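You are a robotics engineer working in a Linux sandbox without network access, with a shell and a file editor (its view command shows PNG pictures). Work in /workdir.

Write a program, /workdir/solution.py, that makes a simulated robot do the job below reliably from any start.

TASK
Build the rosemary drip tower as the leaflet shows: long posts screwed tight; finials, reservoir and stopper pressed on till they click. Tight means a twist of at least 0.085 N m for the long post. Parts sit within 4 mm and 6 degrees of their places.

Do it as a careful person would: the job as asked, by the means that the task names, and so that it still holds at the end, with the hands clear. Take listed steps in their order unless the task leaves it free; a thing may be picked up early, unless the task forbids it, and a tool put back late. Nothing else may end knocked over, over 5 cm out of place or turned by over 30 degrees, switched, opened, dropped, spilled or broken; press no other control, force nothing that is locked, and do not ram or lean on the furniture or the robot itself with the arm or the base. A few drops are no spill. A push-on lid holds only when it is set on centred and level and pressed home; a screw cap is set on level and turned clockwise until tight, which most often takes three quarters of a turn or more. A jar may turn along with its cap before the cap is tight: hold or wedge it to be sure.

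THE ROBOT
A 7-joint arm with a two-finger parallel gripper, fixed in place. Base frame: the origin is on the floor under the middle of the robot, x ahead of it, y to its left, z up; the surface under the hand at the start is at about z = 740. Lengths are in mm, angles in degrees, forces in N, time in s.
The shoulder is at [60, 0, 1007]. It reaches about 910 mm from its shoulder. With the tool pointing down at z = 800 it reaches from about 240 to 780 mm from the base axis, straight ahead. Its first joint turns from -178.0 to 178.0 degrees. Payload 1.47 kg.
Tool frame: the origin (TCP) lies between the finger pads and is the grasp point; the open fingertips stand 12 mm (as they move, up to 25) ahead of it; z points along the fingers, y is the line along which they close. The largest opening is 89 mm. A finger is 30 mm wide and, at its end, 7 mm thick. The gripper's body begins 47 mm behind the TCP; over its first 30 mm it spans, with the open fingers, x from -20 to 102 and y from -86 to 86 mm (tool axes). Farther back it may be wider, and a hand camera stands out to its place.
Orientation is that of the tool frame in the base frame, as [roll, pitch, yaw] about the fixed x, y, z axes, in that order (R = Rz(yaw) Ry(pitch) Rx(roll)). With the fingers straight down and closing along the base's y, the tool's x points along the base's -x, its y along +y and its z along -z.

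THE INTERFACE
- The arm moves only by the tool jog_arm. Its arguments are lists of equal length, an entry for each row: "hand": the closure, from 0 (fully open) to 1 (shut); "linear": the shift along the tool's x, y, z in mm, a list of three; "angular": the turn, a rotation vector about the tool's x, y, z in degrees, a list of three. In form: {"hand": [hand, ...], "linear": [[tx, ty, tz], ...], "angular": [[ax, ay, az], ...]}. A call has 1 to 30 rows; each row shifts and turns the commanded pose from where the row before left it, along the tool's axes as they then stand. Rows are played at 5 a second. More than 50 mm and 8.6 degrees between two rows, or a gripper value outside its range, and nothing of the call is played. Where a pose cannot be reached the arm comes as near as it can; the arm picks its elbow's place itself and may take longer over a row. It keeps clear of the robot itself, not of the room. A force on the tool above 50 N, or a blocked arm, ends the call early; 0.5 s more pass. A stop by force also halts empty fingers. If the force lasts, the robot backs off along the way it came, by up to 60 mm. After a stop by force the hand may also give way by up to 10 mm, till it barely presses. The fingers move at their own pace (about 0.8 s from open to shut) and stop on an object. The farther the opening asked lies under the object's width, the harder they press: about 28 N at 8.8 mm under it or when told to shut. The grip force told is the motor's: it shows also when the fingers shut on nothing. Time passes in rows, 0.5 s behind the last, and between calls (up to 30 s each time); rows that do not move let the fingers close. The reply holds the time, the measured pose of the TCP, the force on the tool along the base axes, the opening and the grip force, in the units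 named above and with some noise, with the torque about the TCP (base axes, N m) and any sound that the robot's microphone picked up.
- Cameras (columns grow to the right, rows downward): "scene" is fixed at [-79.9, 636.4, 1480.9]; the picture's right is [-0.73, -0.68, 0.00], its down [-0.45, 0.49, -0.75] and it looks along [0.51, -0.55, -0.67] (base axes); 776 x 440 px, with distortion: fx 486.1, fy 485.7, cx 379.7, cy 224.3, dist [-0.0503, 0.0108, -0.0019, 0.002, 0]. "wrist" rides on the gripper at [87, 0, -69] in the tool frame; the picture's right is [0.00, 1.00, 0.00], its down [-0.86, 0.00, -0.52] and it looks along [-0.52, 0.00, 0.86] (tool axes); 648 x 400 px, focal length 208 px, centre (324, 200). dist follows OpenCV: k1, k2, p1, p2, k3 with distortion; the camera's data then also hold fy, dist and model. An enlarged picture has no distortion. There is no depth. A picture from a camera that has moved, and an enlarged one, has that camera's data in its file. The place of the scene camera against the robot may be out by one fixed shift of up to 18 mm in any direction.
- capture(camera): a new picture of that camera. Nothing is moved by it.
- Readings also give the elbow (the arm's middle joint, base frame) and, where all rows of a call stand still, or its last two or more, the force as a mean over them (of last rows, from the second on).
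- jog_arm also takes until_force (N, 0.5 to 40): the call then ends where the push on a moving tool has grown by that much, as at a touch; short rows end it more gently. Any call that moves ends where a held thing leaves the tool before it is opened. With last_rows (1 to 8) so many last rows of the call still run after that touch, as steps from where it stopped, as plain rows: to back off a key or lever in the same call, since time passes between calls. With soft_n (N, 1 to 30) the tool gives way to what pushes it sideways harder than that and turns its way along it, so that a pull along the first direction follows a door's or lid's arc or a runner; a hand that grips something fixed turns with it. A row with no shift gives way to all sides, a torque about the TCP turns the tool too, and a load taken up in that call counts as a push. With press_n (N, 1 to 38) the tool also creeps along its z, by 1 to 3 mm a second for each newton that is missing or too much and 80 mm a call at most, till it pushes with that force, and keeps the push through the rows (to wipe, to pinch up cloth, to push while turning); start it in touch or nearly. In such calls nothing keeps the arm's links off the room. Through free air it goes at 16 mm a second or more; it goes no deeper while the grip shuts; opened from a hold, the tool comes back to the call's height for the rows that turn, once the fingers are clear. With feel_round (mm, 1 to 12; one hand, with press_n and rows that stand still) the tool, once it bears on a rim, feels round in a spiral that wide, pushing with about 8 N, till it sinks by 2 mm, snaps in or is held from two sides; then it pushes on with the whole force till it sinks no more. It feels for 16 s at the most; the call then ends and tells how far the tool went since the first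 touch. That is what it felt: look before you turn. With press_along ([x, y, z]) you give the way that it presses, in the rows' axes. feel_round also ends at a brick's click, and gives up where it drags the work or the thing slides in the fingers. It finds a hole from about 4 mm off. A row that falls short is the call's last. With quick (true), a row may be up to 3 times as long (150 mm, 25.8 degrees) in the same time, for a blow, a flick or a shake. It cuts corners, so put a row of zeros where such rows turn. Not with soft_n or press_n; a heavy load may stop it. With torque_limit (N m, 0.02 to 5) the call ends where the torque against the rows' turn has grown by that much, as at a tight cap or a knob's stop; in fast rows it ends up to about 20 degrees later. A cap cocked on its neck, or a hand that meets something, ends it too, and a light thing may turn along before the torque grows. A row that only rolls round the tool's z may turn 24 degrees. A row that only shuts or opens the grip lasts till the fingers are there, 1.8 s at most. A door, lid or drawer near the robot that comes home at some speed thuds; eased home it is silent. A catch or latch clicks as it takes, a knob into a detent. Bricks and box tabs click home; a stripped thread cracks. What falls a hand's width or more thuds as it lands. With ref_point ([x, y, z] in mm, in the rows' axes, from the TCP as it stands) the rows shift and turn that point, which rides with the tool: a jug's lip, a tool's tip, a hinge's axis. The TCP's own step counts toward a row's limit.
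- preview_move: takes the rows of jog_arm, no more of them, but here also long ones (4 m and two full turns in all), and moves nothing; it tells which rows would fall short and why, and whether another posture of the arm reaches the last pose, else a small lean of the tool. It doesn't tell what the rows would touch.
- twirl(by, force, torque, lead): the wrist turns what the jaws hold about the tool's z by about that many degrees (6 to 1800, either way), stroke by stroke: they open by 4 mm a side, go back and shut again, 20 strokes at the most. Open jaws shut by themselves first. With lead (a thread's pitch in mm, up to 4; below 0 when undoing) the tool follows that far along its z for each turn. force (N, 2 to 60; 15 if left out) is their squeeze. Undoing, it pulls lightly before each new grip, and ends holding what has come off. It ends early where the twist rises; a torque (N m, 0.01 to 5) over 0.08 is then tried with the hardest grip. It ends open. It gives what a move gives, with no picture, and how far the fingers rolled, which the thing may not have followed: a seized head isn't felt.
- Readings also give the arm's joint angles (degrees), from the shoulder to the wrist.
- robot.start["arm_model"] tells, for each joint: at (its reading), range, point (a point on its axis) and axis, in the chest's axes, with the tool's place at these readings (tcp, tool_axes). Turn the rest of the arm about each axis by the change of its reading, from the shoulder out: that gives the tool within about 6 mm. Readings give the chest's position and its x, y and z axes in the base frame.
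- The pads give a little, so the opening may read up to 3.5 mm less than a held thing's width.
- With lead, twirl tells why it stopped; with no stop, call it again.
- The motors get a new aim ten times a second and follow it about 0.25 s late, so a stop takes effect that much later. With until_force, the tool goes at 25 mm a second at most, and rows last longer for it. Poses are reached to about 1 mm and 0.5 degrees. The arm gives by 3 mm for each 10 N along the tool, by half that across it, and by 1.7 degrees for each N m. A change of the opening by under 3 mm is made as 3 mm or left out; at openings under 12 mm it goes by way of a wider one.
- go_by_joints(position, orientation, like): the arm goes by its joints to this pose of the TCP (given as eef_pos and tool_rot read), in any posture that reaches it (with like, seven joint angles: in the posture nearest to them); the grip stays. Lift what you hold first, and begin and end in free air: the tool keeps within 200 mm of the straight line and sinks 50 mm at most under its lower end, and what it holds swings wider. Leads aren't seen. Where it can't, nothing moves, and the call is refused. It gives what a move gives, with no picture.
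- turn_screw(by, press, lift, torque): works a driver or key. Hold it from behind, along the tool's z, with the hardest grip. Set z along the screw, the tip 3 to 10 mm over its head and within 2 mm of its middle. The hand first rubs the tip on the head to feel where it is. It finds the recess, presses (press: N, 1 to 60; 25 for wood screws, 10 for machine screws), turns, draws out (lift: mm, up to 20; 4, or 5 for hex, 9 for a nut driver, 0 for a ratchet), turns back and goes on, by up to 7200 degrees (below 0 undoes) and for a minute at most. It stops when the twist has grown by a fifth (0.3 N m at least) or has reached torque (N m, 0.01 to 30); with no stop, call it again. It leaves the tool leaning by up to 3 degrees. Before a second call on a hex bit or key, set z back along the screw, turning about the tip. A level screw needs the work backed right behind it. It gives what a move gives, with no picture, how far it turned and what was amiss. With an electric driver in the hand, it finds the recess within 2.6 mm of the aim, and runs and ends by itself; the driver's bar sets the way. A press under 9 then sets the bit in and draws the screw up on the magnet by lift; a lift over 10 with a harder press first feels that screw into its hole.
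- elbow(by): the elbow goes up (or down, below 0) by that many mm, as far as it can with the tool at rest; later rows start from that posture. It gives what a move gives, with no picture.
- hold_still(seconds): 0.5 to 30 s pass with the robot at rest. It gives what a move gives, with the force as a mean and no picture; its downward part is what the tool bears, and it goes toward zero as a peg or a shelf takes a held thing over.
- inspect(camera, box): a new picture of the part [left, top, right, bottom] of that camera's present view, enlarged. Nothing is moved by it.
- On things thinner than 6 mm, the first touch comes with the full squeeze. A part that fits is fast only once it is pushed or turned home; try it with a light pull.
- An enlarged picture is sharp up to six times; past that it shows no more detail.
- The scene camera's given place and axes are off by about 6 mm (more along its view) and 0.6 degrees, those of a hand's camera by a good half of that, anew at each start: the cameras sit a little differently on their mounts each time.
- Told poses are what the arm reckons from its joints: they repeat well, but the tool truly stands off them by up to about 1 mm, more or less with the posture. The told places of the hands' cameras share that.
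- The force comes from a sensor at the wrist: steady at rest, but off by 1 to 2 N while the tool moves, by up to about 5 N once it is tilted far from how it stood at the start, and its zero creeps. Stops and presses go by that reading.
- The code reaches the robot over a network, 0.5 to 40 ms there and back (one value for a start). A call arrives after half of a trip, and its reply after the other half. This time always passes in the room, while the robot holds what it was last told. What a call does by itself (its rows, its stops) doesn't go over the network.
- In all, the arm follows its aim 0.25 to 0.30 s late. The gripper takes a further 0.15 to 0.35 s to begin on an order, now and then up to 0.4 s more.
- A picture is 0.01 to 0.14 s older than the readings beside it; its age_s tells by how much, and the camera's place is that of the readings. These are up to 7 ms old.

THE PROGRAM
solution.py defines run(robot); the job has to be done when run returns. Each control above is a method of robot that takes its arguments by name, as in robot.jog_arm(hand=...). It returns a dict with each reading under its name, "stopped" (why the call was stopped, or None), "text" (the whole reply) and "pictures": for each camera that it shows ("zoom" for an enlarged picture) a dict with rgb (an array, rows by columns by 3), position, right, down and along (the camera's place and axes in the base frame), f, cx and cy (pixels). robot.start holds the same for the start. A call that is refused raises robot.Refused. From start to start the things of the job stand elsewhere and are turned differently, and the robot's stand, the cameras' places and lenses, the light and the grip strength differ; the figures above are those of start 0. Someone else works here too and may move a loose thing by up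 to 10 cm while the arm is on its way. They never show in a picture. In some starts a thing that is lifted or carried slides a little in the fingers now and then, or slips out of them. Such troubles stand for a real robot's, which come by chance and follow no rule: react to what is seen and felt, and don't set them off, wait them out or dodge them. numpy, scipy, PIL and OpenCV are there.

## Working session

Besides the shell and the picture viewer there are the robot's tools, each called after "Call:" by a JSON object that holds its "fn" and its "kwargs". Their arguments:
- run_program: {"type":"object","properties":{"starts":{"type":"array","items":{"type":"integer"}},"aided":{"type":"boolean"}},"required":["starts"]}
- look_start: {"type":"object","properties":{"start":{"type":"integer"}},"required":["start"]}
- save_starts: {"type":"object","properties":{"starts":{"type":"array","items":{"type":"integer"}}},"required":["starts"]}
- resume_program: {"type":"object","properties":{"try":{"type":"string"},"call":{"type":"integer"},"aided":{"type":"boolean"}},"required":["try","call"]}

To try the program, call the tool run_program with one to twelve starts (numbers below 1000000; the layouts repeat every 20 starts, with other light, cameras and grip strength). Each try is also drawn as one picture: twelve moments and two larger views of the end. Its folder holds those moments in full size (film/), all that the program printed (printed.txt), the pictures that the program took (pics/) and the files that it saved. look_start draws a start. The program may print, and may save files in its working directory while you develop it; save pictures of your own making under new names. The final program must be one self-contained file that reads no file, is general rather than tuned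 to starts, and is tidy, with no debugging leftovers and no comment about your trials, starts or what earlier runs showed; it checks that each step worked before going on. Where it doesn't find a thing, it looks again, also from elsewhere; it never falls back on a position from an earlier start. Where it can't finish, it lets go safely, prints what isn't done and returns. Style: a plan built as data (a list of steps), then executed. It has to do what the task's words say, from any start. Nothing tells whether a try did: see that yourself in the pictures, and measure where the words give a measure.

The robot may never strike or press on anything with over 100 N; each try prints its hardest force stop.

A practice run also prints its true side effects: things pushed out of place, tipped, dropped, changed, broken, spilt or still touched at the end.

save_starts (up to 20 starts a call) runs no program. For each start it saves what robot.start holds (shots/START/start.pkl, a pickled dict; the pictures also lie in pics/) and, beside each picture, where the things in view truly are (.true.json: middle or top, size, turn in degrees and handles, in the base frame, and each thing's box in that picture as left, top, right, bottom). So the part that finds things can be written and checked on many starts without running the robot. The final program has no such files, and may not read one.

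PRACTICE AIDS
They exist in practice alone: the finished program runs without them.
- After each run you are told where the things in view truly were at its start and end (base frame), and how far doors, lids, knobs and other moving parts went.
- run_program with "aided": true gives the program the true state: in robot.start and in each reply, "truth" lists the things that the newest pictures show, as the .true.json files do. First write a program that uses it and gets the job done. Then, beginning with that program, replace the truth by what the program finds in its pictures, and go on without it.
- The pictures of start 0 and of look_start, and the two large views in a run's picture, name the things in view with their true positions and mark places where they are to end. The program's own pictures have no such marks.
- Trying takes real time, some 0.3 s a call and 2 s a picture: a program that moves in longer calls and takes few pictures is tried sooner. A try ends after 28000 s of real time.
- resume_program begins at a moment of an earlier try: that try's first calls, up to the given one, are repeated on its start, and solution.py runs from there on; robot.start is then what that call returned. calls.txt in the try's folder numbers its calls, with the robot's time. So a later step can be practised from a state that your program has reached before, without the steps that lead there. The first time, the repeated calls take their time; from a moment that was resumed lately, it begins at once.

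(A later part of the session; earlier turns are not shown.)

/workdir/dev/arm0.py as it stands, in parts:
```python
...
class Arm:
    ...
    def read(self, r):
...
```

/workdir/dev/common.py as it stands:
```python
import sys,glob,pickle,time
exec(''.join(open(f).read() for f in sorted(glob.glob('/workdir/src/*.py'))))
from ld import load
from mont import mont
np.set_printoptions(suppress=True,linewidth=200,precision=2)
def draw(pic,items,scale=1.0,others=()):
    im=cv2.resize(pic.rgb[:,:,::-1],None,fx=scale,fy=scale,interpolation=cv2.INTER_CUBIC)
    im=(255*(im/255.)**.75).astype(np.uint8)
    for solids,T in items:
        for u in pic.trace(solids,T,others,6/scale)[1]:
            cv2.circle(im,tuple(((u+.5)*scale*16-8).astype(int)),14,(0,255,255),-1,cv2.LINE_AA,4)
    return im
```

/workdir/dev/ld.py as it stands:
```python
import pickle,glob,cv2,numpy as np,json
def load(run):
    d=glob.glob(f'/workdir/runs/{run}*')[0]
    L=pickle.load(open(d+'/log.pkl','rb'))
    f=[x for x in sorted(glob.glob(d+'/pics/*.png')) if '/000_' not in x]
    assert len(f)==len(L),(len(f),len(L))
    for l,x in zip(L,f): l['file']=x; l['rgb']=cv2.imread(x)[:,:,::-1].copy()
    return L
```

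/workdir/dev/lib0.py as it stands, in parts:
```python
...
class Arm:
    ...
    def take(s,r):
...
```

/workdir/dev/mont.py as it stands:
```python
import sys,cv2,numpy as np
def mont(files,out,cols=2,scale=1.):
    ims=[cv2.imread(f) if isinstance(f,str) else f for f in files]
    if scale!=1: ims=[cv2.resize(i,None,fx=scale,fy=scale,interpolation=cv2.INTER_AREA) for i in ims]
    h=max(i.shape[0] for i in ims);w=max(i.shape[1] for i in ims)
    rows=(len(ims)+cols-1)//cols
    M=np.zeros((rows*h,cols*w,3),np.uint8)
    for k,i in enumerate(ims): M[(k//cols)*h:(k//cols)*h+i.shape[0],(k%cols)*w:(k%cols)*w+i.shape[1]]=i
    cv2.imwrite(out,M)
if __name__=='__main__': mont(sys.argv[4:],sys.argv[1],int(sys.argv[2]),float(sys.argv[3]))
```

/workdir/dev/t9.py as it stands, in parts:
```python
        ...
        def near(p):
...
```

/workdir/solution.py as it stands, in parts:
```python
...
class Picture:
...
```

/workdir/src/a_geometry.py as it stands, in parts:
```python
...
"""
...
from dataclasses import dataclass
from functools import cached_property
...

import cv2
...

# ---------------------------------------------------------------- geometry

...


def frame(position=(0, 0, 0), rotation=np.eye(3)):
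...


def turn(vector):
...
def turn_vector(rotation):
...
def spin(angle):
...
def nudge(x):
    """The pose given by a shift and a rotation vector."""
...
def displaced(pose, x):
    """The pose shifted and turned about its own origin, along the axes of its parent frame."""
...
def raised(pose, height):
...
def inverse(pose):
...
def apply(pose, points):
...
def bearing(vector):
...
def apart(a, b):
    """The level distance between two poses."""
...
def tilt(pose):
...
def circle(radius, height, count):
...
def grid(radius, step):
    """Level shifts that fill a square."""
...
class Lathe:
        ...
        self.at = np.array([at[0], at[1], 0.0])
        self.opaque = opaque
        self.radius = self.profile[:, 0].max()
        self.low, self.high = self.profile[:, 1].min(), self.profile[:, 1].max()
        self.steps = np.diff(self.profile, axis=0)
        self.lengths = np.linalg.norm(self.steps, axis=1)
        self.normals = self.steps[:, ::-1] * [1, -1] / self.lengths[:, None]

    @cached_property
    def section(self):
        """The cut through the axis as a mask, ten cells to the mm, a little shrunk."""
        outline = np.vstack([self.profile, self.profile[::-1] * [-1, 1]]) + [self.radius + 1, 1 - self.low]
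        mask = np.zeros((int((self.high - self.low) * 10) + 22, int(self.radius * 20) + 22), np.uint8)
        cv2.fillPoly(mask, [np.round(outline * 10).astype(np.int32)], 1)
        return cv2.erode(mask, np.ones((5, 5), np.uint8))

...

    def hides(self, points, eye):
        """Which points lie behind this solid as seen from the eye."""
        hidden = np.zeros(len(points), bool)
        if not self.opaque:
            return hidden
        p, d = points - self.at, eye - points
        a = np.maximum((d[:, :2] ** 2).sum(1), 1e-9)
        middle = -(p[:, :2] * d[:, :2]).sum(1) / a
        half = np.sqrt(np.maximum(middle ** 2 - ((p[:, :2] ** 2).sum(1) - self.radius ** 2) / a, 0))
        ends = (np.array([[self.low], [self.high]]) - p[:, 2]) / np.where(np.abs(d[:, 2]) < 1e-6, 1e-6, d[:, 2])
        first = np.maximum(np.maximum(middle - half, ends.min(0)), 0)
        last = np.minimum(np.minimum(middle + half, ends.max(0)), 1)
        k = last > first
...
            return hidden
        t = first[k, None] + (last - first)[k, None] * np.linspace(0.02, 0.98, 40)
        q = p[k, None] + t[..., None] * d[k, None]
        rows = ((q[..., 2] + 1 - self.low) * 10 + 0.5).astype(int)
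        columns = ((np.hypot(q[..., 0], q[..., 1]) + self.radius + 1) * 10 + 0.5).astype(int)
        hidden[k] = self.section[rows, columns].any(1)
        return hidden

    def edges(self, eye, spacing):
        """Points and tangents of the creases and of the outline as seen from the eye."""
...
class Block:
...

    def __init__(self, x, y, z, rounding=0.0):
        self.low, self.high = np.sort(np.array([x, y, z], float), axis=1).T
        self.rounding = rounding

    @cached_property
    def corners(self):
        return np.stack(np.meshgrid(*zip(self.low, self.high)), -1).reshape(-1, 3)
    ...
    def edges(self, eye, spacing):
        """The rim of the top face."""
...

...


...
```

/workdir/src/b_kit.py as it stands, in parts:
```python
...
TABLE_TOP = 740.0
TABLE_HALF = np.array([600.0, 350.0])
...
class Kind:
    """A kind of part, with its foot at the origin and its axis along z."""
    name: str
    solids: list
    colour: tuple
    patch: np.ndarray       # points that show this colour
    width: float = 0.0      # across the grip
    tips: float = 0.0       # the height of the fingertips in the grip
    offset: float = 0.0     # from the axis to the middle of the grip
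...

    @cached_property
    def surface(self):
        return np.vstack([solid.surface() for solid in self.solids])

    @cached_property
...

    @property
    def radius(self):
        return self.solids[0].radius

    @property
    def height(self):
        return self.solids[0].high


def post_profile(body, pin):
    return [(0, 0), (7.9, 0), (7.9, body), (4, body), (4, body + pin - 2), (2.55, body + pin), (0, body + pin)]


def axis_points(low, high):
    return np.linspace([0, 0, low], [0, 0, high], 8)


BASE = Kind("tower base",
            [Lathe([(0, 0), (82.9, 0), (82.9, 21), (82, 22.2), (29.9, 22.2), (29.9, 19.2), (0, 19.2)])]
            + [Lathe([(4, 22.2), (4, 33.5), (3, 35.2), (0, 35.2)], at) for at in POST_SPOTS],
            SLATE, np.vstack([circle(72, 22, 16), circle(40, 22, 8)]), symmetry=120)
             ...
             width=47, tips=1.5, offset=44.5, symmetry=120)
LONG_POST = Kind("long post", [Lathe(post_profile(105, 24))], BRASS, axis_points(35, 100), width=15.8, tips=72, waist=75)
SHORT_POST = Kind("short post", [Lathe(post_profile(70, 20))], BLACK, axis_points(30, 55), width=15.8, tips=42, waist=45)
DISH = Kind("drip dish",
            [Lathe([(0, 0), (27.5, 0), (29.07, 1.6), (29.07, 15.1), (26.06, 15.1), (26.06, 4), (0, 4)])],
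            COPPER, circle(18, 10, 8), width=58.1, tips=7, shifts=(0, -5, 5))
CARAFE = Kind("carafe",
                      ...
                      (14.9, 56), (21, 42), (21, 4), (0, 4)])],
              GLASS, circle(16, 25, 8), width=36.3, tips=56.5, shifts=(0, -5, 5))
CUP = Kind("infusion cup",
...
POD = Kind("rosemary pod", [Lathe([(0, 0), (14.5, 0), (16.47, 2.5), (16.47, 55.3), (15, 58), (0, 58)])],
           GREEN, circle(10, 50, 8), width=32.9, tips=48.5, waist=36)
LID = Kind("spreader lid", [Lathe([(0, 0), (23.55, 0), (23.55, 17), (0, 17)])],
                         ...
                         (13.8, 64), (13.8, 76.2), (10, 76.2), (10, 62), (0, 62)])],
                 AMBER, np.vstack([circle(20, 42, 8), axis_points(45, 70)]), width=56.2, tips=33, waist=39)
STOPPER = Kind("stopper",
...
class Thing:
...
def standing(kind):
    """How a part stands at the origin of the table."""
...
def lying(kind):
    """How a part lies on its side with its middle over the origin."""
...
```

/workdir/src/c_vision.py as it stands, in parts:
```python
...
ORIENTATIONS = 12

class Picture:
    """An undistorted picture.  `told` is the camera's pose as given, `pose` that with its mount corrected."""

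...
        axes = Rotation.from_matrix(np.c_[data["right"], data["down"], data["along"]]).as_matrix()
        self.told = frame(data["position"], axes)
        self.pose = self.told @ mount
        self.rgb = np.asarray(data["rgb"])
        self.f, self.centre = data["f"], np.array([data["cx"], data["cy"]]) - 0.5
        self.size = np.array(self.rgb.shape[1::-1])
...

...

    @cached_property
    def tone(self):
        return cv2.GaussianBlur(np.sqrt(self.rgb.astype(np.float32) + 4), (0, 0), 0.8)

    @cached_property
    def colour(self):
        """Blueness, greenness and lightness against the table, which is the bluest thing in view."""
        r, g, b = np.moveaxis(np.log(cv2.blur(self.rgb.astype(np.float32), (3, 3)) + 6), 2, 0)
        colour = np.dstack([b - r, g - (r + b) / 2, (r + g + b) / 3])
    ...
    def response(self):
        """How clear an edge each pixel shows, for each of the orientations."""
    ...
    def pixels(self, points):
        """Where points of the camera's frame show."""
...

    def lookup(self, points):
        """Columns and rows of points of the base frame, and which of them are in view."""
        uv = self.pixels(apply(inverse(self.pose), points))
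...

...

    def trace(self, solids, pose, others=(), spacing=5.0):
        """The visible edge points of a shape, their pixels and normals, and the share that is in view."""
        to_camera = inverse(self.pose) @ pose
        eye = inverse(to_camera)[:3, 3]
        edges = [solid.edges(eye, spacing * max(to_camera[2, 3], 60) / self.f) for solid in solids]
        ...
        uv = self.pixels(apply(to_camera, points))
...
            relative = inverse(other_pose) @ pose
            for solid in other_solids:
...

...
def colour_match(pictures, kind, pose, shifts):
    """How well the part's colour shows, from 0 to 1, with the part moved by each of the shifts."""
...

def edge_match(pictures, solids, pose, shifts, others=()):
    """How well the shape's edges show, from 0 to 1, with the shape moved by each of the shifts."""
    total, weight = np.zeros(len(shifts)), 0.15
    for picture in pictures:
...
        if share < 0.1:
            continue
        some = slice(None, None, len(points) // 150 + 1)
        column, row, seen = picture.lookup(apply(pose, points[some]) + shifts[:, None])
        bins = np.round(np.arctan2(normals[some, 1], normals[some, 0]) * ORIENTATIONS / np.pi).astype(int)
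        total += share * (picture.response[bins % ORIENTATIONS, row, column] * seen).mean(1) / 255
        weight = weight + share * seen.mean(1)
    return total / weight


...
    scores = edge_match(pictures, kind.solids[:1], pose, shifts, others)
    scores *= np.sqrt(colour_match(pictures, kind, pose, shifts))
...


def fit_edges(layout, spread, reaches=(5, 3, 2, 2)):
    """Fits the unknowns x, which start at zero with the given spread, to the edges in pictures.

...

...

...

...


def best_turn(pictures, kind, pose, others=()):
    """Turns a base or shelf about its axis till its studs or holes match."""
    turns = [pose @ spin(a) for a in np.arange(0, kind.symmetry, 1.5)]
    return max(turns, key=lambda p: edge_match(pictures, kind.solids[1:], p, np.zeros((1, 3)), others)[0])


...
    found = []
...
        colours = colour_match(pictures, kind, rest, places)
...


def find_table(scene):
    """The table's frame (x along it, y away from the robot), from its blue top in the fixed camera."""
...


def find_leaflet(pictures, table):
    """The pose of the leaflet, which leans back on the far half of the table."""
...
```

```bash
cd /workdir; python3 - <<'E'
s=open('src/a_geometry.py').read()
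s=s.replace("from dataclasses import dataclass, field\nfrom functools import cached_property\n","from copy import copy\nfrom dataclasses import dataclass\nfrom functools import cached_property\nfrom itertools import product\n")
s=s.replace('''    def hides(self, points, eye):
        """Which points lie behind this solid as seen from the eye."""''','''    def moved(self, pose):
        """The same solid, still upright, at the place to which the pose takes it."""
        other = copy(self)
        other.at, other.section = apply(pose, self.at), self.section
        return other

    def hides(self, points, eye):
        """Which points lie behind this solid as seen from the eye."""''')
s=s.replace('''        k = last > first
''','''        k = last > first
        if not k.any():
            return hidden
''')
s=s.replace('"""A box along the axes of its frame, with rounded edges."""','"""A box along the axes of its frame, with its edges along z rounded."""')
a=s.index("    def distance(self, points):"); b=s.index("    def hides(self, points, eye):\n        d = eye")
s=s[:a]+s[b:]
s=s.rstrip()+'''


def block_distance(blocks, points):
    """The least distance between any of the blocks and any of the points."""
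    low, high = np.array([b.low for b in blocks]), np.array([b.high for b in blocks])
    points = points[((points > low.min(0) - FAR) & (points < high.max(0) + FAR)).all(1)]
    rounding = np.array([b.rounding for b in blocks])
    out = np.abs(points[:, None] - (low + high) / 2) - (high - low) / 2
    level = np.hypot(*np.maximum(np.moveaxis(out[..., :2], 2, 0) + rounding, 0)) - rounding
    return np.hypot(np.maximum(level, 0), np.maximum(out[..., 2], 0)).min(initial=FAR)


def segment_distance(a, b, points):
    along = np.clip((points - a) @ (b - a) / ((b - a) @ (b - a)), 0, 1)
    return np.linalg.norm(points - a - along[:, None] * (b - a), axis=1).min(initial=1000)


'''
s=s.replace("# ---------------------------------------------------------------- geometry\n\n","# ---------------------------------------------------------------- geometry\n\nFAR = 25.0   # gaps wider than this aren't measured\n\n")
open('src/a_geometry.py','w').write(s)

s=open('src/c_vision.py').read()
a=s.index("class Picture:"); b=s.index("    @cached_property\n    def tone")
s=s[:a]+'''class Picture:
    """An undistorted picture.  `told` is the camera's pose as given, `pose` that with its mount corrected."""

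    def __init__(self, data, mount=np.eye(4)):
        axes = Rotation.from_matrix(np.c_[data["right"], data["down"], data["along"]]).as_matrix()
        self.told = frame(data["position"], axes)
        self.pose = self.told @ mount
        self.rgb = np.asarray(data["rgb"])
        self.f, self.centre = data["f"], np.array([data["cx"], data["cy"]]) - 0.5
        self.size = np.array(self.rgb.shape[1::-1])
        self.open = np.pad(np.ones(self.size[::-1] - 6, np.uint8), 3)

    def cover(self, blocks, pose):
        """Leaves out the pixels that these blocks take up."""
        for block in blocks:
            corners = self.pixels(apply(inverse(self.pose) @ pose, block.corners))
            cv2.fillConvexPoly(self.open, cv2.convexHull(corners.astype(np.int32)), 0)

'''+s[b:]
a=s.index("    def shows(self, uv):"); b=s.index("    def trace(self")
s=s[:a]+'''    def lookup(self, points):
        """Columns and rows of points of the base frame, and which of them are in view."""
        uv = self.pixels(apply(inverse(self.pose), points))
        column, row = np.moveaxis(np.clip(uv + 0.5, 0, self.size - 1).astype(int), -1, 0)
        return column, row, self.open[row, column] > 0

    def takes_in(self, point, margin):
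        local = apply(inverse(self.pose), point)
        return (np.abs(self.pixels(local) - self.size / 2) < self.size / 2 + self.f * margin / max(local[2], 1)).all()

'''+s[b:]
s=s.replace("        keep = self.shows(uv)\n        for other_solids, other_pose in [*self.blocking, *others]:","        keep = self.lookup(apply(pose, points))[2]\n        for other_solids, other_pose in others:")
a=s.index("def edge_match("); b=s.index("def fit_edges(")
s=s[:a]+'''def edge_match(pictures, solids, pose, shifts, others=()):
    """How well the shape's edges show, from 0 to 1, with the shape moved by each of the shifts."""
    total, weight = np.zeros(len(shifts)), 0.15
    for picture in pictures:
        points, _, normals, share = picture.trace(solids, pose, others, spacing=4.0)
        if share < 0.1:
            continue
        some = slice(None, None, len(points) // 150 + 1)
        column, row, seen = picture.lookup(apply(pose, points[some]) + shifts[:, None])
        bins = np.round(np.arctan2(normals[some, 1], normals[some, 0]) * ORIENTATIONS / np.pi).astype(int)
        total += share * (picture.response[bins % ORIENTATIONS, row, column] * seen).mean(1) / 255
        weight = weight + share * seen.mean(1)
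    return total / weight


def best_shift(pictures, kind, pose, shifts, others=()):
    """The best score by edges and colour among the shifts of a part, and its pose there."""
    pictures = [p for p in pictures if p.takes_in(pose[:3, 3], 70)]
    scores = edge_match(pictures, kind.solids[:1], pose, shifts, others)
    scores *= np.sqrt(colour_match(pictures, kind, pose, shifts))
    return scores.max(), frame(shifts[scores.argmax()]) @ pose


'''+s[b:]
a=s.index("def fit_pose("); b=s.index("def find_table(")
s=s[:a]+'''def fit_pose(pictures, solids, pose, spread, others=(), reaches=(5, 3, 2, 2), pivot=None):
    """Refines a pose; the spread is that of its shift and turn in the pivot's frame (level, if none is given)."""
    pivot = frame(pose[:3, 3]) if pivot is None else pivot

    def moved(x):
        return pivot @ nudge(x) @ inverse(pivot) @ pose

    x, found = fit_edges(lambda x: [(p, p.pose, solids, moved(x), others) for p in pictures], spread, reaches)
    return moved(x), found


def best_turn(pictures, kind, pose, others=()):
    """Turns a base or shelf about its axis till its studs or holes match."""
    turns = [pose @ spin(a) for a in np.arange(0, kind.symmetry, 1.5)]
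    return max(turns, key=lambda p: edge_match(pictures, kind.solids[1:], p, np.zeros((1, 3)), others)[0])


def candidates(pictures, kind, rests, places):
    """Scores and poses, best first, at which a part in one of these resting poses may be."""
    found = []
    for rest in rests:
        colours = colour_match(pictures, kind, rest, places)
        likely = places[colours > max(0.25, 0.5 * colours.max(initial=0))]
        for cell in np.unique(np.round(likely / 24), axis=0) * 24:
            found.append(best_shift(pictures, kind, frame(cell) @ rest, grid(14, 2.0)))
    found = sorted(found, key=lambda item: -item[0])[:16]
    return sorted((best_shift(pictures, kind, pose, grid(3, 0.75)) for _, pose in found), key=lambda item: -item[0])


'''+s[b:]
open('src/c_vision.py','w').write(s)
E
cat > src/d_arm.py <<'E'
# ---------------------------------------------------------------- the arm

FULL_OPENING = 88.8
PALM = [Block((-27, 27), (-52, 52), (-70, -47), 22), Block((-31, 31), (-52, 52), (-100, -70), 28),
        Block((-38, 38), (-52, 52), (-150, -100), 36), Block((-58, -30), (-18, 18), (-121, -81)),
        Block((30, 55), (-7, 7), (-135, -108)), Block((55, 85), (-7, 7), (-118, -88)),
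        Block((72, 112), (-20, 20), (-100, -60)), Block((-42, 42), (-42, 42), (-295, -150), 42)]
WRIST_POINT = [0, 0, -247]
LINK_RADIUS = 58.0


class Trouble(Exception):
    """A step can't go on as planned."""


class Slipped(Trouble):
    """The part has left the fingers."""


def knuckle(opening):
    """The y and z of a finger's pivot in the tool frame."""
    y = opening / 2 + 26
    return y, np.sqrt(55 ** 2 - (y - 35) ** 2) - 90.9


def fingertips(opening):
    return knuckle(opening)[1] + 61


def fingers(opening):
    (y, z), face, tip = knuckle(opening), opening / 2, fingertips(opening)
    sizes = [(16.5, (face, face + 7), (tip - 42, tip)), (9, (face + 7, face + 14), (tip - 42, tip - 8)),
             (15, (face + 3, y + 8), (z - 8, z + 22)), (8, (35, y + 18), (-98, z + 3))]
    return [Block((-half, half), side * np.array(across), along) for side in (1, -1) for half, across, along in sizes]


def pointing(yaw, lean=0.0):
    """The tool pointing down with its camera toward the yaw, then tipped toward its camera by the lean."""
    return spin(yaw) @ nudge([0, 0, 0, 180, 0, 0]) @ nudge([0, 0, 0, 0, lean, 0])


def tool_pose(reply):
    return frame(reply["eef_pos"], Rotation.from_euler("xyz", reply["tool_rot"], degrees=True).as_matrix())


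class Chain:
    """The arm's kinematics, for many postures at once."""

    def __init__(self, start):
        model = start["arm_model"]
        self.zero, self.range = np.array(model["at"]), np.array(model["range"])
        self.points = np.array(model["point"]) + start["chest position"]
        self.axes = np.array(model["axis"]) / np.linalg.norm(model["axis"], axis=1, keepdims=True)
        self.shoulder, self.tool = self.points[0], tool_pose(start)

    def forward(self, joints):
        """The tool's poses, and a point and the direction of each joint's axis."""
        poses, points, axes = np.tile(np.eye(4), (len(joints), 1, 1)), [], []
        for angles, point, axis in zip((joints - self.zero).T, self.points, self.axes):
            points.append(poses[:, :3, :3] @ point + poses[:, :3, 3])
            axes.append(poses[:, :3, :3] @ axis)
            poses[:, :3, :3] = poses[:, :3, :3] @ turn(angles[:, None] * axis)
            poses[:, :3, 3] = points[-1] - poses[:, :3, :3] @ point
        return poses @ self.tool, np.stack(points, 1), np.stack(axes, 1)

    def solve(self, poses):
        """Joint angles with the elbow up, or else a little to one side; NaN where the pose is out of reach."""
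        poses = np.array(poses)
        joints = np.full((len(poses), 7), np.nan)
        for twist in (0, 30, -30):
            left = np.isnan(joints[:, 0])
            if left.any():
                joints[left] = self.converge(poses[left], twist)
        return joints

    def converge(self, poses, twist):
        heading = bearing(((poses @ [*WRIST_POINT, 1])[:, :3] - self.shoulder).T)
        joints = np.tile([0.0, 0, twist, 100, 0, 70, 0], (len(poses), 1))
        joints[:, 0], joints[:, 6] = heading - twist, heading - bearing(poses[:, :, 1].T) - 90
        free = [0, 1, 3, 4, 5, 6]
        for _ in range(22):
            now, points, axes = self.forward(joints)
            turns = Rotation.from_matrix(poses[:, :3, :3] @ now[:, :3, :3].transpose(0, 2, 1)).as_rotvec()
            error = np.c_[poses[:, :3, 3] - now[:, :3, 3], 300 * turns]
            slopes = np.dstack([np.cross(axes, now[:, None, :3, 3] - points), 300 * axes])[:, free]
            step = np.degrees(np.linalg.solve(slopes @ slopes.transpose(0, 2, 1) + 100 * np.eye(6),
                                              slopes @ error[..., None])[..., 0])
            joints[:, free] += step * 25 / np.maximum(np.abs(step).max(1, keepdims=True), 25)
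        joints[:, 6] = (joints[:, 6] + 180) % 360 - 180
        within = ((joints > self.range[:, 0] + 4) & (joints < self.range[:, 1] - 4)).all(1)
        joints[~(within & (np.linalg.norm(error, axis=1) < 0.5) & (np.abs(joints[:, 3] - 80) < 68))] = np.nan
        return joints

    def strain(self, joints):
        """The cost of postures: it grows toward a stretched or folded elbow, a straight wrist and the end stops."""
        over = [(joints[:, 3] - 125) / 15, (30 - joints[:, 3]) / 12, (25 - np.abs(joints[:, 5])) / 8,
                (np.abs(joints[:, 6]) - 150) / 20, np.abs(joints[:, 2]) / 25, np.abs(joints[:, 4]) / 100,
                (joints[:, 5] - 120) / 15]
        return np.nan_to_num((np.maximum(over, 0) ** 2).sum(0), nan=np.inf)


class Arm:
    """Moves the robot, and keeps its readings and the pose that it was last told to take."""

    def __init__(self, robot):
        self.robot, self.closure = robot, 0.0
        self.note(robot.start)
        self.aim = self.pose

    def note(self, reply, aim=None):
        self.reply, self.pose, self.joints = reply, tool_pose(reply), np.array(reply["joint angles"])
        self.opening = reply["grip_width"]
        astray = aim is None or reply["stopped"] or np.linalg.norm(aim[:3, 3] - self.pose[:3, 3]) > 15
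        self.aim = self.pose if astray else aim
        return reply["stopped"]

    def play(self, poses, **options):
        """Passes through the poses; tells why it stopped, if it did."""
        for first in range(0, len(poses), 30):
            part = poses[first:first + 30]
            rows = [inverse(a) @ b for a, b in zip([self.aim] + part, part)]
            reply = self.robot.jog_arm(hand=[self.closure] * len(rows), linear=[r[:3, 3].tolist() for r in rows],
                                       angular=[turn_vector(r).tolist() for r in rows], **options)
            if self.note(reply, part[-1]):
                return reply["stopped"]
        return None

    def glide(self, goal, step=25.0, **options):
        """Goes straight to the goal in rows of about this length."""
        x = np.r_[goal[:3, 3] - self.aim[:3, 3], turn_vector(goal @ inverse(self.aim))]
        count = int(max(np.linalg.norm(x[:3]) / step, np.linalg.norm(x[3:]) / 6)) + 1
        return self.play([displaced(self.aim, x * (k + 1) / count) for k in range(count)], **options)

    def swing(self, goal, joints):
        angles = Rotation.from_matrix(goal[:3, :3]).as_euler("xyz", degrees=True)
        return self.note(self.robot.go_by_joints(position=goal[:3, 3].tolist(), orientation=angles.tolist(),
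                                                 like=joints.tolist()), goal)

    def set_fingers(self, opening):
        self.closure = float(np.clip(1 - opening / FULL_OPENING, 0, 1))
        self.play([self.aim])


E
cat > src/e_room.py <<'E'
# ---------------------------------------------------------------- planning

LEANS = (0, 4, -4, 8, -8, 16, -16, 25, -25, 35, -35, 45)
SIDE_LEANS = (55, 65, 75, 90, 105, 120)
AZIMUTHS = np.arange(0, 360, 15)
SIGHT_LINE = np.array([-np.sin(np.radians(15)), 0, np.cos(np.radians(15))])
TRAVEL_GAP = 14.0
APPROACH_PLAY = 14.0
RELEASE_PLAY = 8.0


def grips(thing):
    """The tool poses, in the part's frame, with which it may be held; each may yet be turned about its axis."""
    kind, tip = thing.kind, fingertips(thing.kind.width)
    if tilt(thing.pose) < 45:
        for lean, side, shift in product(LEANS, (1, -1) if kind.offset else (0,), kind.shifts):
            tool = pointing(0, lean)
            corners = apply(tool, [[-15, 0, tip], [15, 0, tip]])
            crossing = apply(tool, [shift - 15 * np.clip(lean / 40, -0.85, 0.85), 0, tip])
            yield frame([-crossing[0], side * kind.offset, kind.tips - corners[:, 2].min()]) @ tool
    else:
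        for lean, depth in product(SIDE_LEANS, {min(kind.width / 2 - 1.5, most) for most in (7, 16)}):
            tool = pointing(0, lean)
            corners = apply(tool, [[-15, 0, tip], [15, 0, tip]])
            corner = corners[corners[:, 0].argmax()]
            middle = corner[2] + (corners[:, 2].mean() - corner[2]) * max(0.2, 1 - abs(lean - 90) / 40)
            yield frame([depth - corner[0], 0, kind.waist - middle]) @ tool


@dataclass
class Carry:
    """How a part gets to its goal."""
    grip: np.ndarray    # the tool in the frame of the part where it rests
    seat: np.ndarray    # the goal, turned about its axis to suit the arm
    cost: float


class Room:
    """What is known to be where, and how the arm can move among it."""

    def __init__(self, chain, table):
        self.chain, self.table, self.things = chain, table, []

    def obstacles(self, *left_out):
        return np.vstack([np.zeros((0, 3))] + [t.points for t in self.things if t not in left_out])

    def gaps(self, joints, blocks, points, load=None):
        """For each posture, the least gap between the robot with its load and the table, the wall or the points."""
        corners = np.vstack([block.corners for block in blocks])
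        tall, gaps = points[points[:, 2] > TABLE_TOP + 60], []
        for pose, links, _ in zip(*self.chain.forward(joints)):
            hand, wrist = apply(inverse(self.table) @ pose, corners), apply(pose, WRIST_POINT)
            found = [block_distance(blocks, apply(inverse(pose), points)), hand[:, 2].min(),
                     TABLE_HALF[0] + 45 - hand[:, 0].max(),
                     segment_distance(links[3], links[5], tall) - LINK_RADIUS,
                     segment_distance(links[5], wrist, tall) - LINK_RADIUS]
            if load:
                part = pose @ load.pose
                found += [block_distance([load.kind.hull], apply(inverse(part), points)),
                          apply(part, load.kind.surface)[:, 2].min() - TABLE_TOP]
            gaps.append(min(found))
        return np.array(gaps)

    def station_costs(self, poses, lift, blocks, points):
        """The cost of working at each pose, coming straight down to it from this high above."""
        low, slack, high = np.split(self.chain.solve([raised(p, h) for h in (0, 6, lift) for p in poses]), 3)
        slant = np.array([180 - tilt(pose) for pose in poses])
        costs = self.chain.strain(low) + self.chain.strain(high) + (slant / 20) ** 2 + np.abs(low[:, 6]) / 400
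        costs[~(np.abs(high - low)[:, 4:].max(1) < 60) | np.isnan(slack[:, 0]) | (slant > 95)] = np.inf
        some = np.isfinite(costs)
        if some.any():
            costs[some] += np.where(self.gaps(low[some], blocks, points) < 0.8, np.inf, 0)
            costs[some] += 12 * np.maximum(1 - self.gaps(slack[some], blocks, points) / 8, 0) ** 2
        return costs

    def plan_carry(self, thing, seat, lift, slant_weight=0.0):
        """The cheapest way to bring a part to its seat, or None."""
        kind, points, best = thing.kind, self.obstacles(thing), None
        taking = PALM + fingers(kind.width + APPROACH_PLAY) + fingers(kind.width)
        leaving = PALM + fingers(kind.width + RELEASE_PLAY) + fingers(kind.width)
        matching = np.subtract.outer(AZIMUTHS, AZIMUTHS) % (kind.symmetry or 1) == 0
        for grip in grips(thing):
            slant = 180 - tilt(grip)
            cost = slant_weight * slant
            if best and cost + (slant / 20) ** 2 > best.cost or block_distance(PALM, apply(inverse(grip), kind.surface)) < 4:
                continue
            picks = self.station_costs([thing.pose @ spin(a) @ grip for a in AZIMUTHS], thing.lift, taking, points)
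            if not np.isfinite(picks).any():
                continue
            puts = self.station_costs([seat @ spin(a) @ grip for a in AZIMUTHS], lift, leaving, points)
            costs = np.where(matching, cost + picks[:, None] + puts, np.inf)
            if costs.min() < (best.cost if best else np.inf):
                pick, put = AZIMUTHS[list(np.unravel_index(costs.argmin(), costs.shape))]
                best = Carry(spin(pick) @ grip, seat @ spin(put - pick), costs.min())
        return best

    def viewpoint(self, target, camera, distance, yaws=(0, 45, -45, 90, -90)):
        """The easiest tool pose from which the camera sees the target from this far, or None."""
        poses, costs = [], []
        for yaw, lean in product(yaws, range(-15, 61, 8)):
            tool = pointing(bearing(target - self.chain.shoulder) + yaw, lean)
            poses.append(frame(target - apply(tool, camera + distance * SIGHT_LINE)) @ tool)
            costs.append(((lean - 15) / 15) ** 2 + abs(yaw) / 90)
        return self.easiest(poses, costs)

    def easiest(self, poses, costs):
        """Of the poses that the open hand can take in free air, the one of least cost, or None."""
        joints, points = self.chain.solve(poses), self.obstacles()
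        costs = costs + self.chain.strain(joints)
        for k in np.argsort(costs):
            if np.isfinite(costs[k]) and self.gaps(joints[[k]], PALM + fingers(FULL_OPENING), points)[0] > 20:
                return poses[k]
        return None

    def aloft(self, pose, height):
        """The pose raised to at least this height, and drawn in or out as far as the arm needs."""
        outward = (pose[:3, 3] - self.chain.shoulder) * [1, 1, 0]
        outward /= np.linalg.norm(outward)
        poses = [frame(outward * d) @ raised(pose, max(height - pose[2, 3], 0))
                 for d in (0, -30, 30, -60, 60, -100, 100, -150, -200)]
        return poses[np.argmin(self.chain.strain(self.chain.solve(poses)) + 0.7 * np.arange(len(poses)))]

    def route(self, start, joints, goal, opening, load=None):
        """The postures that lead to the goal by the lowest clear way."""
        points, blocks = self.obstacles(), PALM + fingers(opening)
        ways = [[goal]] + [[self.aloft(start, h), self.aloft(goal, h), goal]
                           for h in np.arange(min(start[2, 3], goal[2, 3]) + 30, 1350, 40)]
        best = 2.0, None
        for way in ways:
            postures = np.vstack([joints, self.chain.solve(way)])
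            if np.isnan(postures).any():
                continue
            path = np.vstack([np.linspace(a, b, int(np.abs(b - a) @ [1, 1, 0.6, 0.7, 0.4, 0.5, 0.15] / 2) + 2)
                              for a, b in zip(postures, postures[1:])])
            gaps = self.gaps(path, blocks, points, load)
            if gaps.min() >= min(TRAVEL_GAP, gaps[0] - 1, gaps[-1] - 1):
                return postures
            best = max(best, (gaps.min(), postures), key=lambda item: item[0])
        if best[1] is None:
            raise Trouble("there is no clear way for the arm")
        return best[1]

    def free_places(self, step, gap=0.0):
        """Level places on the table, at least this far from the things on it."""
        places = grid(TABLE_HALF[0], step)
        places = apply(self.table, places[(np.abs(places[:, :2]) < TABLE_HALF - gap).all(1)]) * [1, 1, 0]
        for thing in self.things:
            places = places[thing.level_distance(places) > gap]
        return places


E
python3 - <<'E'
s=open('/workdir/src/b_kit.py').read()
s=s.replace('''    symmetry: float = 0.0   # the turn after which it looks the same; 0 if it is round
''','''    symmetry: int = 0       # the turn after which it looks the same; 0 if it is round
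    waist: float = 0.0      # the height at which it is taken when it lies on its side
    shifts: tuple = (0,)    # how far from the middle of the pads it may be held
''')
s=s.replace('''    @property
    def radius(self):''','''    @cached_property
    def hull(self):
        return Block((-self.radius, self.radius), (-self.radius, self.radius), (0, self.height), self.radius)

    @property
    def radius(self):''')
s=s.replace("width=15.8, tips=72)","width=15.8, tips=72, waist=75)").replace("width=15.8, tips=42)","width=15.8, tips=42, waist=45)")
s=s.replace("width=58.1, tips=7)","width=58.1, tips=7, shifts=(0, -5, 5))").replace("width=32.9, tips=46)","width=32.9, tips=48.5, waist=36)").replace("width=56.2, tips=33)","width=56.2, tips=33, waist=39)")
s=s.replace("width=36.3, tips=55.5)","width=36.3, tips=56.5, shifts=(0, -5, 5))")
s=s.replace('''    @property
    def points(self):
        return apply(self.pose, self.kind.surface)
''','''    @property
    def points(self):
        return apply(self.pose, self.kind.surface)

    @property
    def shape(self):
        return self.kind.solids, self.pose

    @property
    def lift(self):
        """How far above its grip the open hand is clear of it and has it in view."""
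        return 26 + (self.kind.height - self.kind.tips if tilt(self.pose) < 45 else 2 * self.kind.radius)

    def level_distance(self, places):
        """How far places lie outside its outline as seen from above."""
        outline = cv2.convexHull(self.points[:, :2].astype(np.float32))[:, 0]
        sides = np.roll(outline, -1, axis=0) - outline
        normals = sides[:, ::-1] * [1, -1] / (np.linalg.norm(sides, axis=1, keepdims=True) + 1e-9)
        return (places[:, :2] @ normals.T - (outline * normals).sum(1)).max(1)
''')
open('/workdir/src/b_kit.py','w').write(s)
E
```

```text
(no output)
```

```bash
cd /workdir; python3 - <<'E'
s=open('src/e_room.py').read()
s=s.replace("    seat: np.ndarray    # the goal, turned about its axis to suit the arm\n","    turn: float         # how far the goal is turned about its axis to suit the arm\n")
s=s.replace("best = Carry(spin(pick) @ grip, seat @ spin(put - pick), costs.min())","best = Carry(spin(pick) @ grip, put - pick, costs.min())")
open('src/e_room.py','w').write(s)
s=open('src/a_geometry.py').read()
s=s.replace("from copy import copy\n","import time\nfrom copy import copy\n")
open('src/a_geometry.py','w').write(s)
E
cat > src/f_eyes.py <<'E'
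# ---------------------------------------------------------------- looking

SEARCH_ORDER = ([BASE], [SHELF], [LONG_POST, SHORT_POST],
                [DISH, CARAFE, CUP, FILTER, POD, LID, FINIAL, VALVE, RESERVOIR, STOPPER])
SURVEY = [(u, -200) for u in (440, 220, 0, -220, -440)] + [(u, 60) for u in (-440, -220, 0, 220, 440)]
SECOND_SURVEY = [(u, -280) for u in (-330, 0, 330)] + [(u, -40) for u in (520, 310, 100, -100, -310, -520)]
# Yaw, lean, sideways offset and height of the tool for the pictures that show how the camera is mounted.
CALIBRATION = [(-135, 0, 0, 150), (-90, 0, -35, 85), (-45, 0, 0, 150), (0, 30, 0, 110),
               (45, 0, 0, 150), (90, 0, -35, 85), (135, 0, 0, 150)]
LEAST_SCORE = 0.33


def rests(kind, upset):
    """The ways in which a part may rest on the table."""
    upright = [standing(kind)] * (upset or kind is not RESERVOIR)
    return upright + [spin(a) @ lying(kind) for a in AZIMUTHS if kind.waist and (upset or kind is RESERVOIR)]


def surroundings(points, margin):
    return np.vstack([points + shift for shift in circle(margin, 0, 8)])


class Eyes:
    """Takes pictures with the wrist camera and keeps the room's things up to date."""

    def __init__(self, robot, mover, parts):
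        self.robot, self.mover, self.room, self.parts = robot, mover, mover.room, parts
        self.lens = Picture(robot.start["pictures"]["wrist"])
        self.camera, self.mount = inverse(mover.pose) @ self.lens.told, np.eye(4)

    def photograph(self, points):
        """A picture enlarged so that it just takes in the points."""
        size = self.lens.size
        uv = np.clip(self.lens.pixels(apply(inverse(self.mover.pose @ self.camera @ self.mount), points)), 0, size)
        half = size / 2 * np.clip((np.ptp(uv, axis=0) / size).max(), 1 / 6, 1)
        middle = np.clip((uv.min(0) + uv.max(0)) / 2, half, size - half)
        time.sleep(0.3)
        reply = self.robot.inspect(camera="wrist", box=np.r_[middle - half, middle + half].round().tolist())
        picture = Picture(reply["pictures"]["zoom"], self.mount)
        picture.cover(fingers(self.mover.opening), self.tool(picture))
        return picture

    def tool(self, picture):
        return picture.told @ inverse(self.camera)

    def tour(self, targets, distance, radius, yaws=(0, 45, -45, 90, -90)):
        """A picture of the surroundings of each target that can be seen."""
        pictures = []
        self.mover.open_fingers(FULL_OPENING)
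        for target in targets:
            pose = self.room.viewpoint(target, self.camera[:3, 3], distance, yaws)
            if pose is not None:
                self.mover.travel(pose)
                pictures.append(self.photograph(target + circle(radius, 0, 12)))
        return pictures

    def survey(self, stations):
        return self.tour(apply(self.room.table, [(u, v, 0) for u, v in stations]), 440, 215)

    def missing(self, kind):
        return self.parts.count(kind) - sum(thing.kind is kind for thing in self.room.things)

    def take_stock(self, pictures, order=SEARCH_ORDER, upset=False):
        """Adds the missing parts that the pictures show to the room."""
        for kinds in order:
            places = self.room.free_places(6.0, 4.0)
            found = [(score, Thing(kind, pose)) for kind in kinds if self.missing(kind)
                     for score, pose in candidates(pictures, kind, rests(kind, upset), places)]
            for score, thing in sorted(found, key=lambda item: -item[0]):
                if score > LEAST_SCORE and self.missing(thing.kind) and self.room.has_space(thing):
                    if thing.kind.symmetry:
                        thing.pose = best_turn(pictures, thing.kind, thing.pose)
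                    thing.pose = self.fit_loose(pictures, thing, thing.pose)[0]
                    self.room.things.append(thing)
            self.room.add_rack()

    def fit_loose(self, pictures, thing, pose):
        twist = 5 if tilt(pose) > 45 else 2 if thing.kind.symmetry else 0
        return fit_pose(pictures, thing.kind.solids, pose, [2, 2, 0.5, 0, 0, twist], self.room.near(thing),
                        pivot=frame(Thing(thing.kind, pose).middle))

    def calibrate(self):
        """Finds how the camera sits on its mount, from pictures of the nearest shelf from all sides."""
        shelf = self.room.nearest(SHELF)
        target, pictures = apply(shelf.pose, [0, 0, SHELF.height]), []
        heading = bearing(target - self.room.chain.shoulder)
        for yaw, lean, aside, height in CALIBRATION:
            options = list(product((0, 10, 20, 30), (0, 40, 80)))
            pose = self.room.easiest([frame(target) @ spin(heading) @ nudge([0, 0, 0, 0, -out, 0])
                                      @ pointing(yaw, lean) @ frame([0, aside, -height - more])
                                      for out, more in options], [out / 10 + more / 20 for out, more in options])
            if pose is not None:
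                self.mover.travel(pose)
                pictures.append(self.photograph(target + circle(84, 0, 12)))
        x, found = fit_edges(lambda x: [(p, p.told @ nudge(x[:6]), SHELF.solids, displaced(shelf.pose, x[6:]), ())
                                        for p in pictures],
                             [2.5, 2.5, 2.5, 0.5, 0.5, 0.5, 6, 6, 0.3, 0, 0, 3], (24, 16, 10, 6, 4, 3, 2, 2))
        if found < 0.55 or len(pictures) < 4:
            raise Trouble("the pictures of the shelf don't agree")
        self.mount = nudge(x[:6])

    def learn_room(self):
        """Finds the leaflet, the camera's mount and the parts."""
        pictures = self.survey(SURVEY)
        self.room.things = [Thing(LEAFLET, find_leaflet(pictures, self.room.table))]
        self.take_stock(pictures, SEARCH_ORDER[:3])
        self.calibrate()
        del self.room.things[1:]
        for picture in pictures:
            picture.pose = picture.told @ self.mount
        self.take_stock(pictures)
        if any(map(self.missing, self.parts)):
            self.take_stock(self.survey(SECOND_SURVEY), upset=True)

    def search(self, kind, around):
        """Looks for a missing part near where it was, then all over the table."""
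        around = np.r_[around[:2], TABLE_TOP]
        tours = [lambda: self.tour([around], 330, 160, (0, 45)) + self.tour([around], 330, 160, (-60, -90, 90)),
                 lambda: self.survey(SURVEY), lambda: self.survey(SECOND_SURVEY)]
        for tour in tours:
            pictures = tour()
            self.take_stock(pictures)
            self.take_stock(pictures, upset=True)
            if not self.missing(kind):
                return

    def locate(self, thing):
        """Corrects the pose of a loose part from close by; tells whether it is still there."""
        picture = self.photograph(surroundings(thing.points[::5], 14))
        score, pose = best_shift([picture], thing.kind, thing.pose, grid(7, 0.5), self.room.near(thing))
        pose, found = self.fit_loose([picture], thing, pose)
        if found > 0.4:
            thing.pose = pose
        return found > 0.4

    def locate_load(self, picture, load):
        """Corrects the pose of the held part in the hand; tells whether it shows."""
        tool = self.tool(picture)
        pads = tool @ frame([0, 0, fingertips(load.kind.width) - 6])
        pose, found = fit_pose([picture], load.kind.solids, tool @ load.pose, [1.5, 0.3, 1, 0.3, 1, 0.5],
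                               reaches=(8, 5, 3, 2, 2), pivot=pads)
        if found > 0.4:
            load.pose = inverse(tool) @ pose
        return found > 0.4

    def locate_tower(self, pictures, others=()):
        """Corrects the pose of all that is built; tells whether it shows."""
        tower = [thing for thing in self.room.things if thing.fitted]
        base = tower[0].pose
        solids = [solid.moved(inverse(base) @ thing.pose) for thing in tower for solid in thing.kind.solids]
        pose, found = fit_pose(pictures, solids, base, [1.5, 1.5, 0.6, 0, 0, 1.5], others, (8, 5, 3, 2, 2))
        if found > 0.3:
            for thing in tower:
                thing.pose = pose @ inverse(base) @ thing.pose
        return found > 0.3


E
python3 - <<'E'
s=open('/workdir/src/e_room.py').read()
s=s.replace('''    def gaps(self, joints''','''    def near(self, thing):
        """The shapes of the things that may hide some of this one."""
        return [t.shape for t in self.things if t is not thing and t.kind is not LEAFLET and apart(t.pose, thing.pose) < 160]

    def nearest(self, kind):
        """The loose part of this kind that is nearest to the robot."""
        loose = [thing for thing in self.things if thing.kind is kind and not thing.fitted]
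        if not loose:
            raise Trouble(f"no {kind.name} can be found")
        return min(loose, key=lambda thing: apart(thing.pose, frame(self.chain.shoulder)))

    def has_space(self, thing):
        return all(other.level_distance(thing.points).min() > -4 for other in self.things if other.kind is not RACK)

    def add_rack(self):
        """Places the rack under the posts once all of them are known."""
        rows = [[t.pose[:3, 3] for t in self.things if t.kind is kind] for kind in (LONG_POST, SHORT_POST)]
        if sum(map(len, rows)) == 6 and not any(thing.kind is RACK for thing in self.things):
            one, other = np.mean(rows, axis=1)
            self.things.append(Thing(RACK, frame([*(one + other)[:2] / 2, TABLE_TOP]) @ spin(bearing(one - other) + 90)))

    def gaps(self, joints''',1)
s=s.rstrip()+'''


class Mover(Arm):
    """The arm on its ways through the room."""

    def __init__(self, robot, room):
        super().__init__(robot)
        self.room, self.load = room, None

    def check(self, stopped):
        if self.load and self.opening < self.load.kind.width - 6:
            raise Slipped(f"the {self.load.kind.name} slipped from the fingers")
        if stopped:
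            raise Trouble(f"the arm was stopped: {stopped}")

    def open_fingers(self, opening):
        if abs(self.opening - opening) > 3:
            self.set_fingers(opening)

    def travel(self, goal):
        postures = self.room.route(self.pose, self.joints, goal, self.opening, self.load)
        for start, end in zip(postures, postures[1:]):
            legs = np.linspace(start, end, int(abs(end[0] - start[0]) / 55) + 2)[1:]
            for pose, joints in zip(self.room.chain.forward(legs)[0], legs):
                if np.abs(joints - self.joints).max() > 0.5:
                    self.check(self.swing(pose, joints))


'''
s=s.replace("        for thing in self.things:\n            places = places[thing.level_distance(places) > gap]","        for thing in self.things:\n            if gap > 10 or thing.kind is not RACK:\n                places = places[thing.level_distance(places) > gap]")
open('/workdir/src/e_room.py','w').write(s)
E
cat > dev/build.sh <<'E'
#!/bin/bash
# build.sh [extra dev files...]
cd /workdir; cat src/*.py "$@" > solution.py; python3 -m py_compile solution.py && wc -l solution.py
E
chmod +x dev/build.sh
cat > dev/hook.py <<'E'


# ================================================================ DEV HOOKS
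import pickle, traceback, base64, zlib
DEV = dict(log=[], n=0, f=None, robot=None, clock=0)
np.set_printoptions(suppress=True, linewidth=200, precision=2)
def say(*a):
    if DEV['f'] is None: DEV['f'] = open('dev.txt', 'w')
    print(f"[{DEV['n']:3d} {DEV['clock']:6.1f} {time.process_time():5.0f}]", *a, file=DEV['f'], flush=True)
class Spy:
    def __init__(self, robot):
        self.r, self.start, self.Refused = robot, robot.start, robot.Refused
    def __getattr__(self, name):
        def call(**kw):
            try:
                r = getattr(self.r, name)(**kw)
            except self.Refused as e:
                say('REFUSED', name, e); raise
            DEV['n'] += 1; DEV['clock'] = r.get('clock', DEV['clock'])
            if 'truth' in r: DEV['truth'] = r['truth']
            if name not in ('inspect', 'capture'):
                opts = {k: v for k, v in kw.items() if k not in ('hand', 'linear', 'angular', 'position', 'orientation', 'like')}
                extra = {k: v for k, v in r.items() if k not in ('stopped', 'text', 'clock', 'eef_pos', 'tool_rot', 'force', 'torque', 'grip_width', 'grasp_force', 'joint angles', 'elbow', 'chest position', 'chest axes', 'pictures', 'truth', 'mean force')}
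                say(' ', name, len(kw.get('hand', [])), opts or '', r.get('eef_pos'), 'F', r.get('force'), 'w', r.get('grip_width'), r['stopped'] or '', extra or '', np.round(r['joint angles']).astype(int) if name == 'go_by_joints' else '')
            DEV.setdefault('texts', []).append((DEV['n'], name, kw, r['text']))
            return r
        return call
_photo = Eyes.photograph
def photo(self, points):
    p = _photo(self, points)
    p.n = DEV['n']
    DEV['log'].append(dict(n=p.n, position=p.told[:3, 3], right=p.told[:3, 0], down=p.told[:3, 1], along=p.told[:3, 2], f=p.f, cx=p.centre[0] + .5, cy=p.centre[1] + .5, mount=self.mount, tool=self.tool(p), w=self.mover.opening, truth=DEV.get('truth'),
                           things=[(t.kind.name, t.pose, t.fitted) for t in self.room.things], load=self.mover.load and (self.mover.load.kind.name, self.mover.load.pose)))
    return p
Eyes.photograph = photo
_fit = fit_pose
def fit_pose(pictures, solids, pose, spread, others=(), reaches=(5, 3, 2, 2), pivot=None):
    T, found = _fit(pictures, solids, pose, spread, others, reaches, pivot)
    if len(pictures) == 1:
        import sys
        say('   fit', sys._getframe(1).f_code.co_name, 'found %.2f' % found, 'shift', T[:3, 3] - pose[:3, 3], 'turn', turn_vector(T @ inverse(pose)))
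        DEV['log'][-1].setdefault('fits', []).append(pictures[0].trace(solids, T, others, 7)[1].astype(np.float32))
    return T, found
def report(room):
    truth = DEV.get('truth') or []
    for t in room.things:
        say('thing', t.kind.name, t.middle.round(1), 'yaw %.0f tilt %.0f' % (bearing(t.pose[:3, 2] if tilt(t.pose) > 45 else t.pose[:3, 0]), tilt(t.pose)))
def finish():
    pickle.dump(DEV['log'], open('log.pkl', 'wb')); pickle.dump(DEV.get('texts'), open('texts.pkl', 'wb'))
E
cat > dev/r1.py <<'E'
def run(robot):
    robot = Spy(robot)
    try:
        room = Room(Chain(robot.start), find_table(robot.start["pictures"]["scene"]))
        mover = Mover(robot, room)
        parts = [BASE, SHELF, SHELF] + [LONG_POST, SHORT_POST, FINIAL] * 3 + [DISH, CARAFE, CUP, FILTER, POD, LID, VALVE, RESERVOIR, STOPPER]
        eyes = Eyes(robot, mover, parts)
        mover.glide(raised(mover.aim, max(1080 - mover.aim[2, 3], 0)), 40)
        eyes.learn_room()
        report(room); say('mount', eyes.mount[:3, 3], turn_vector(eyes.mount))
        print('missing', [k.name for k in parts if eyes.missing(k)], DEV['n'], round(time.process_time()))
    except Exception:
        print(traceback.format_exc()[-600:])
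    finish()
E
dev/build.sh dev/hook.py dev/r1.py
cat > dev/t11.py <<'E'
from common import *
st=pickle.load(open('../shots/0/start.pkl','rb'))
room=Room(Chain(st),find_table(st['pictures']['scene']))
cam=inverse(tool_pose(st))@Picture(st['pictures']['wrist']).told
t=time.time(); q0=np.array(st['joint angles']); p0=tool_pose(st)
for u,v in SURVEY:
    p=room.viewpoint(apply(room.table,[u,v,0]),cam[:3,3],440); r=room.route(p0,q0,p,88); q0=r[-1]; p0=p
    print(p[:3,3].round(),round(180-tilt(p)),q0.round(),len(r),round(time.time()-t,1))
T={a['name']:a for a in json.load(open('../shots/0/pics/000_scene.true.json'))['things']} if 0 else None
base=Thing(BASE,frame([478,42,740])@spin(-88),True); room.things=[base]+[Thing(LONG_POST,base.pose@frame([*a,22.2]),True) for a in POST_SPOTS]
for k,P,z in [(DISH,frame([368,205,740]),19.2),(CARAFE,frame([719,346,740]),23),(SHELF,frame([631,-360,740]),127),(RESERVOIR,frame([400,-200,0])@spin(40)@lying(RESERVOIR),237)]:
    th=Thing(k,P); room.things.append(th); t=time.time()
    c=room.plan_carry(th,base.pose@frame([0,0,z]),150 if z<50 else 42)
    print(k.name,round(time.time()-t,1),c and (round(c.cost,1),c.turn,round(180-tilt(c.grip)),c.grip[:3,3]))
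    if c:
        put=base.pose@frame([0,0,z])@spin(c.turn)@c.grip; q=room.chain.solve([raised(put,6),P@c.grip]); print(q.round(),room.gaps(q,PALM+fingers(k.width+8),room.obstacles(th)))
    room.things.pop()
E
cd dev; python3 t11.py
```

```text
1165 solution.py
[ 345. -342. 1088.] 17 [-50. -20.   0. 122.   0.  60.  -0.] 2 0.2
[ 369. -168. 1095.] 9 [-29. -32.   0. 127.   0.  75.   0.] 2 0.3
[ 366.   34. 1095.] 9 [  6. -41.   0. 133.   0.  79.   0.] 2 0.4
[ 372.  240. 1095.] 9 [ 38. -24.   0. 121.   0.  73.   0.] 2 0.5
[ 350.  413. 1088.] 17 [ 55.  -8.   0. 112.   0.  60.  -0.] 2 0.6
[ 594.  428. 1088.] 17 [39. 31.  0. 60.  0. 72.  0.] 2 0.8
[ 583.  226. 1088.] 17 [23.  4.  0. 97.  0. 61. -0.] 2 1.0
[ 577.   33. 1088.] 17 [  4.  -6.   0. 109.   0.  60.  -0.] 2 1.2
[ 580. -159. 1088.] 17 [-17.  -1.   0. 103.   0.  60.  -0.] 2 1.3
[ 590. -358. 1088.] 17 [-34.  19.   0.  78.   0.  66.   0.] 2 1.5
drip dish 6.5 None
carafe 1.6 (np.float64(0.7), np.int64(-75), 8, array([-5.18,  1.39, 82.68]))
[[   5.    7.    0.  128.    1.   53.    3.]
 [  30.   66.    0.   39.   -6.   69. -133.]] [11.96 25.  ]
ring shelf 1.0 (np.float64(0.3), np.int64(-240), 4, array([22.35, 38.48, 25.64]))
[[ 11.  -1.   0. 129.   1.  56.   9.]
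 [-29.  59.   0.  59.   0.  66.   1.]] [21.9   2.65]
reservoir 0.3 (np.float64(11.5), np.int64(330), 55, array([-19.36,   0.  ,  41.6 ]))
[[ 26.  24.   0.  84. -32. 116. 142.]
 [-16.  19.   0. 127. -33.  60. -32.]] [25.  21.6]
```

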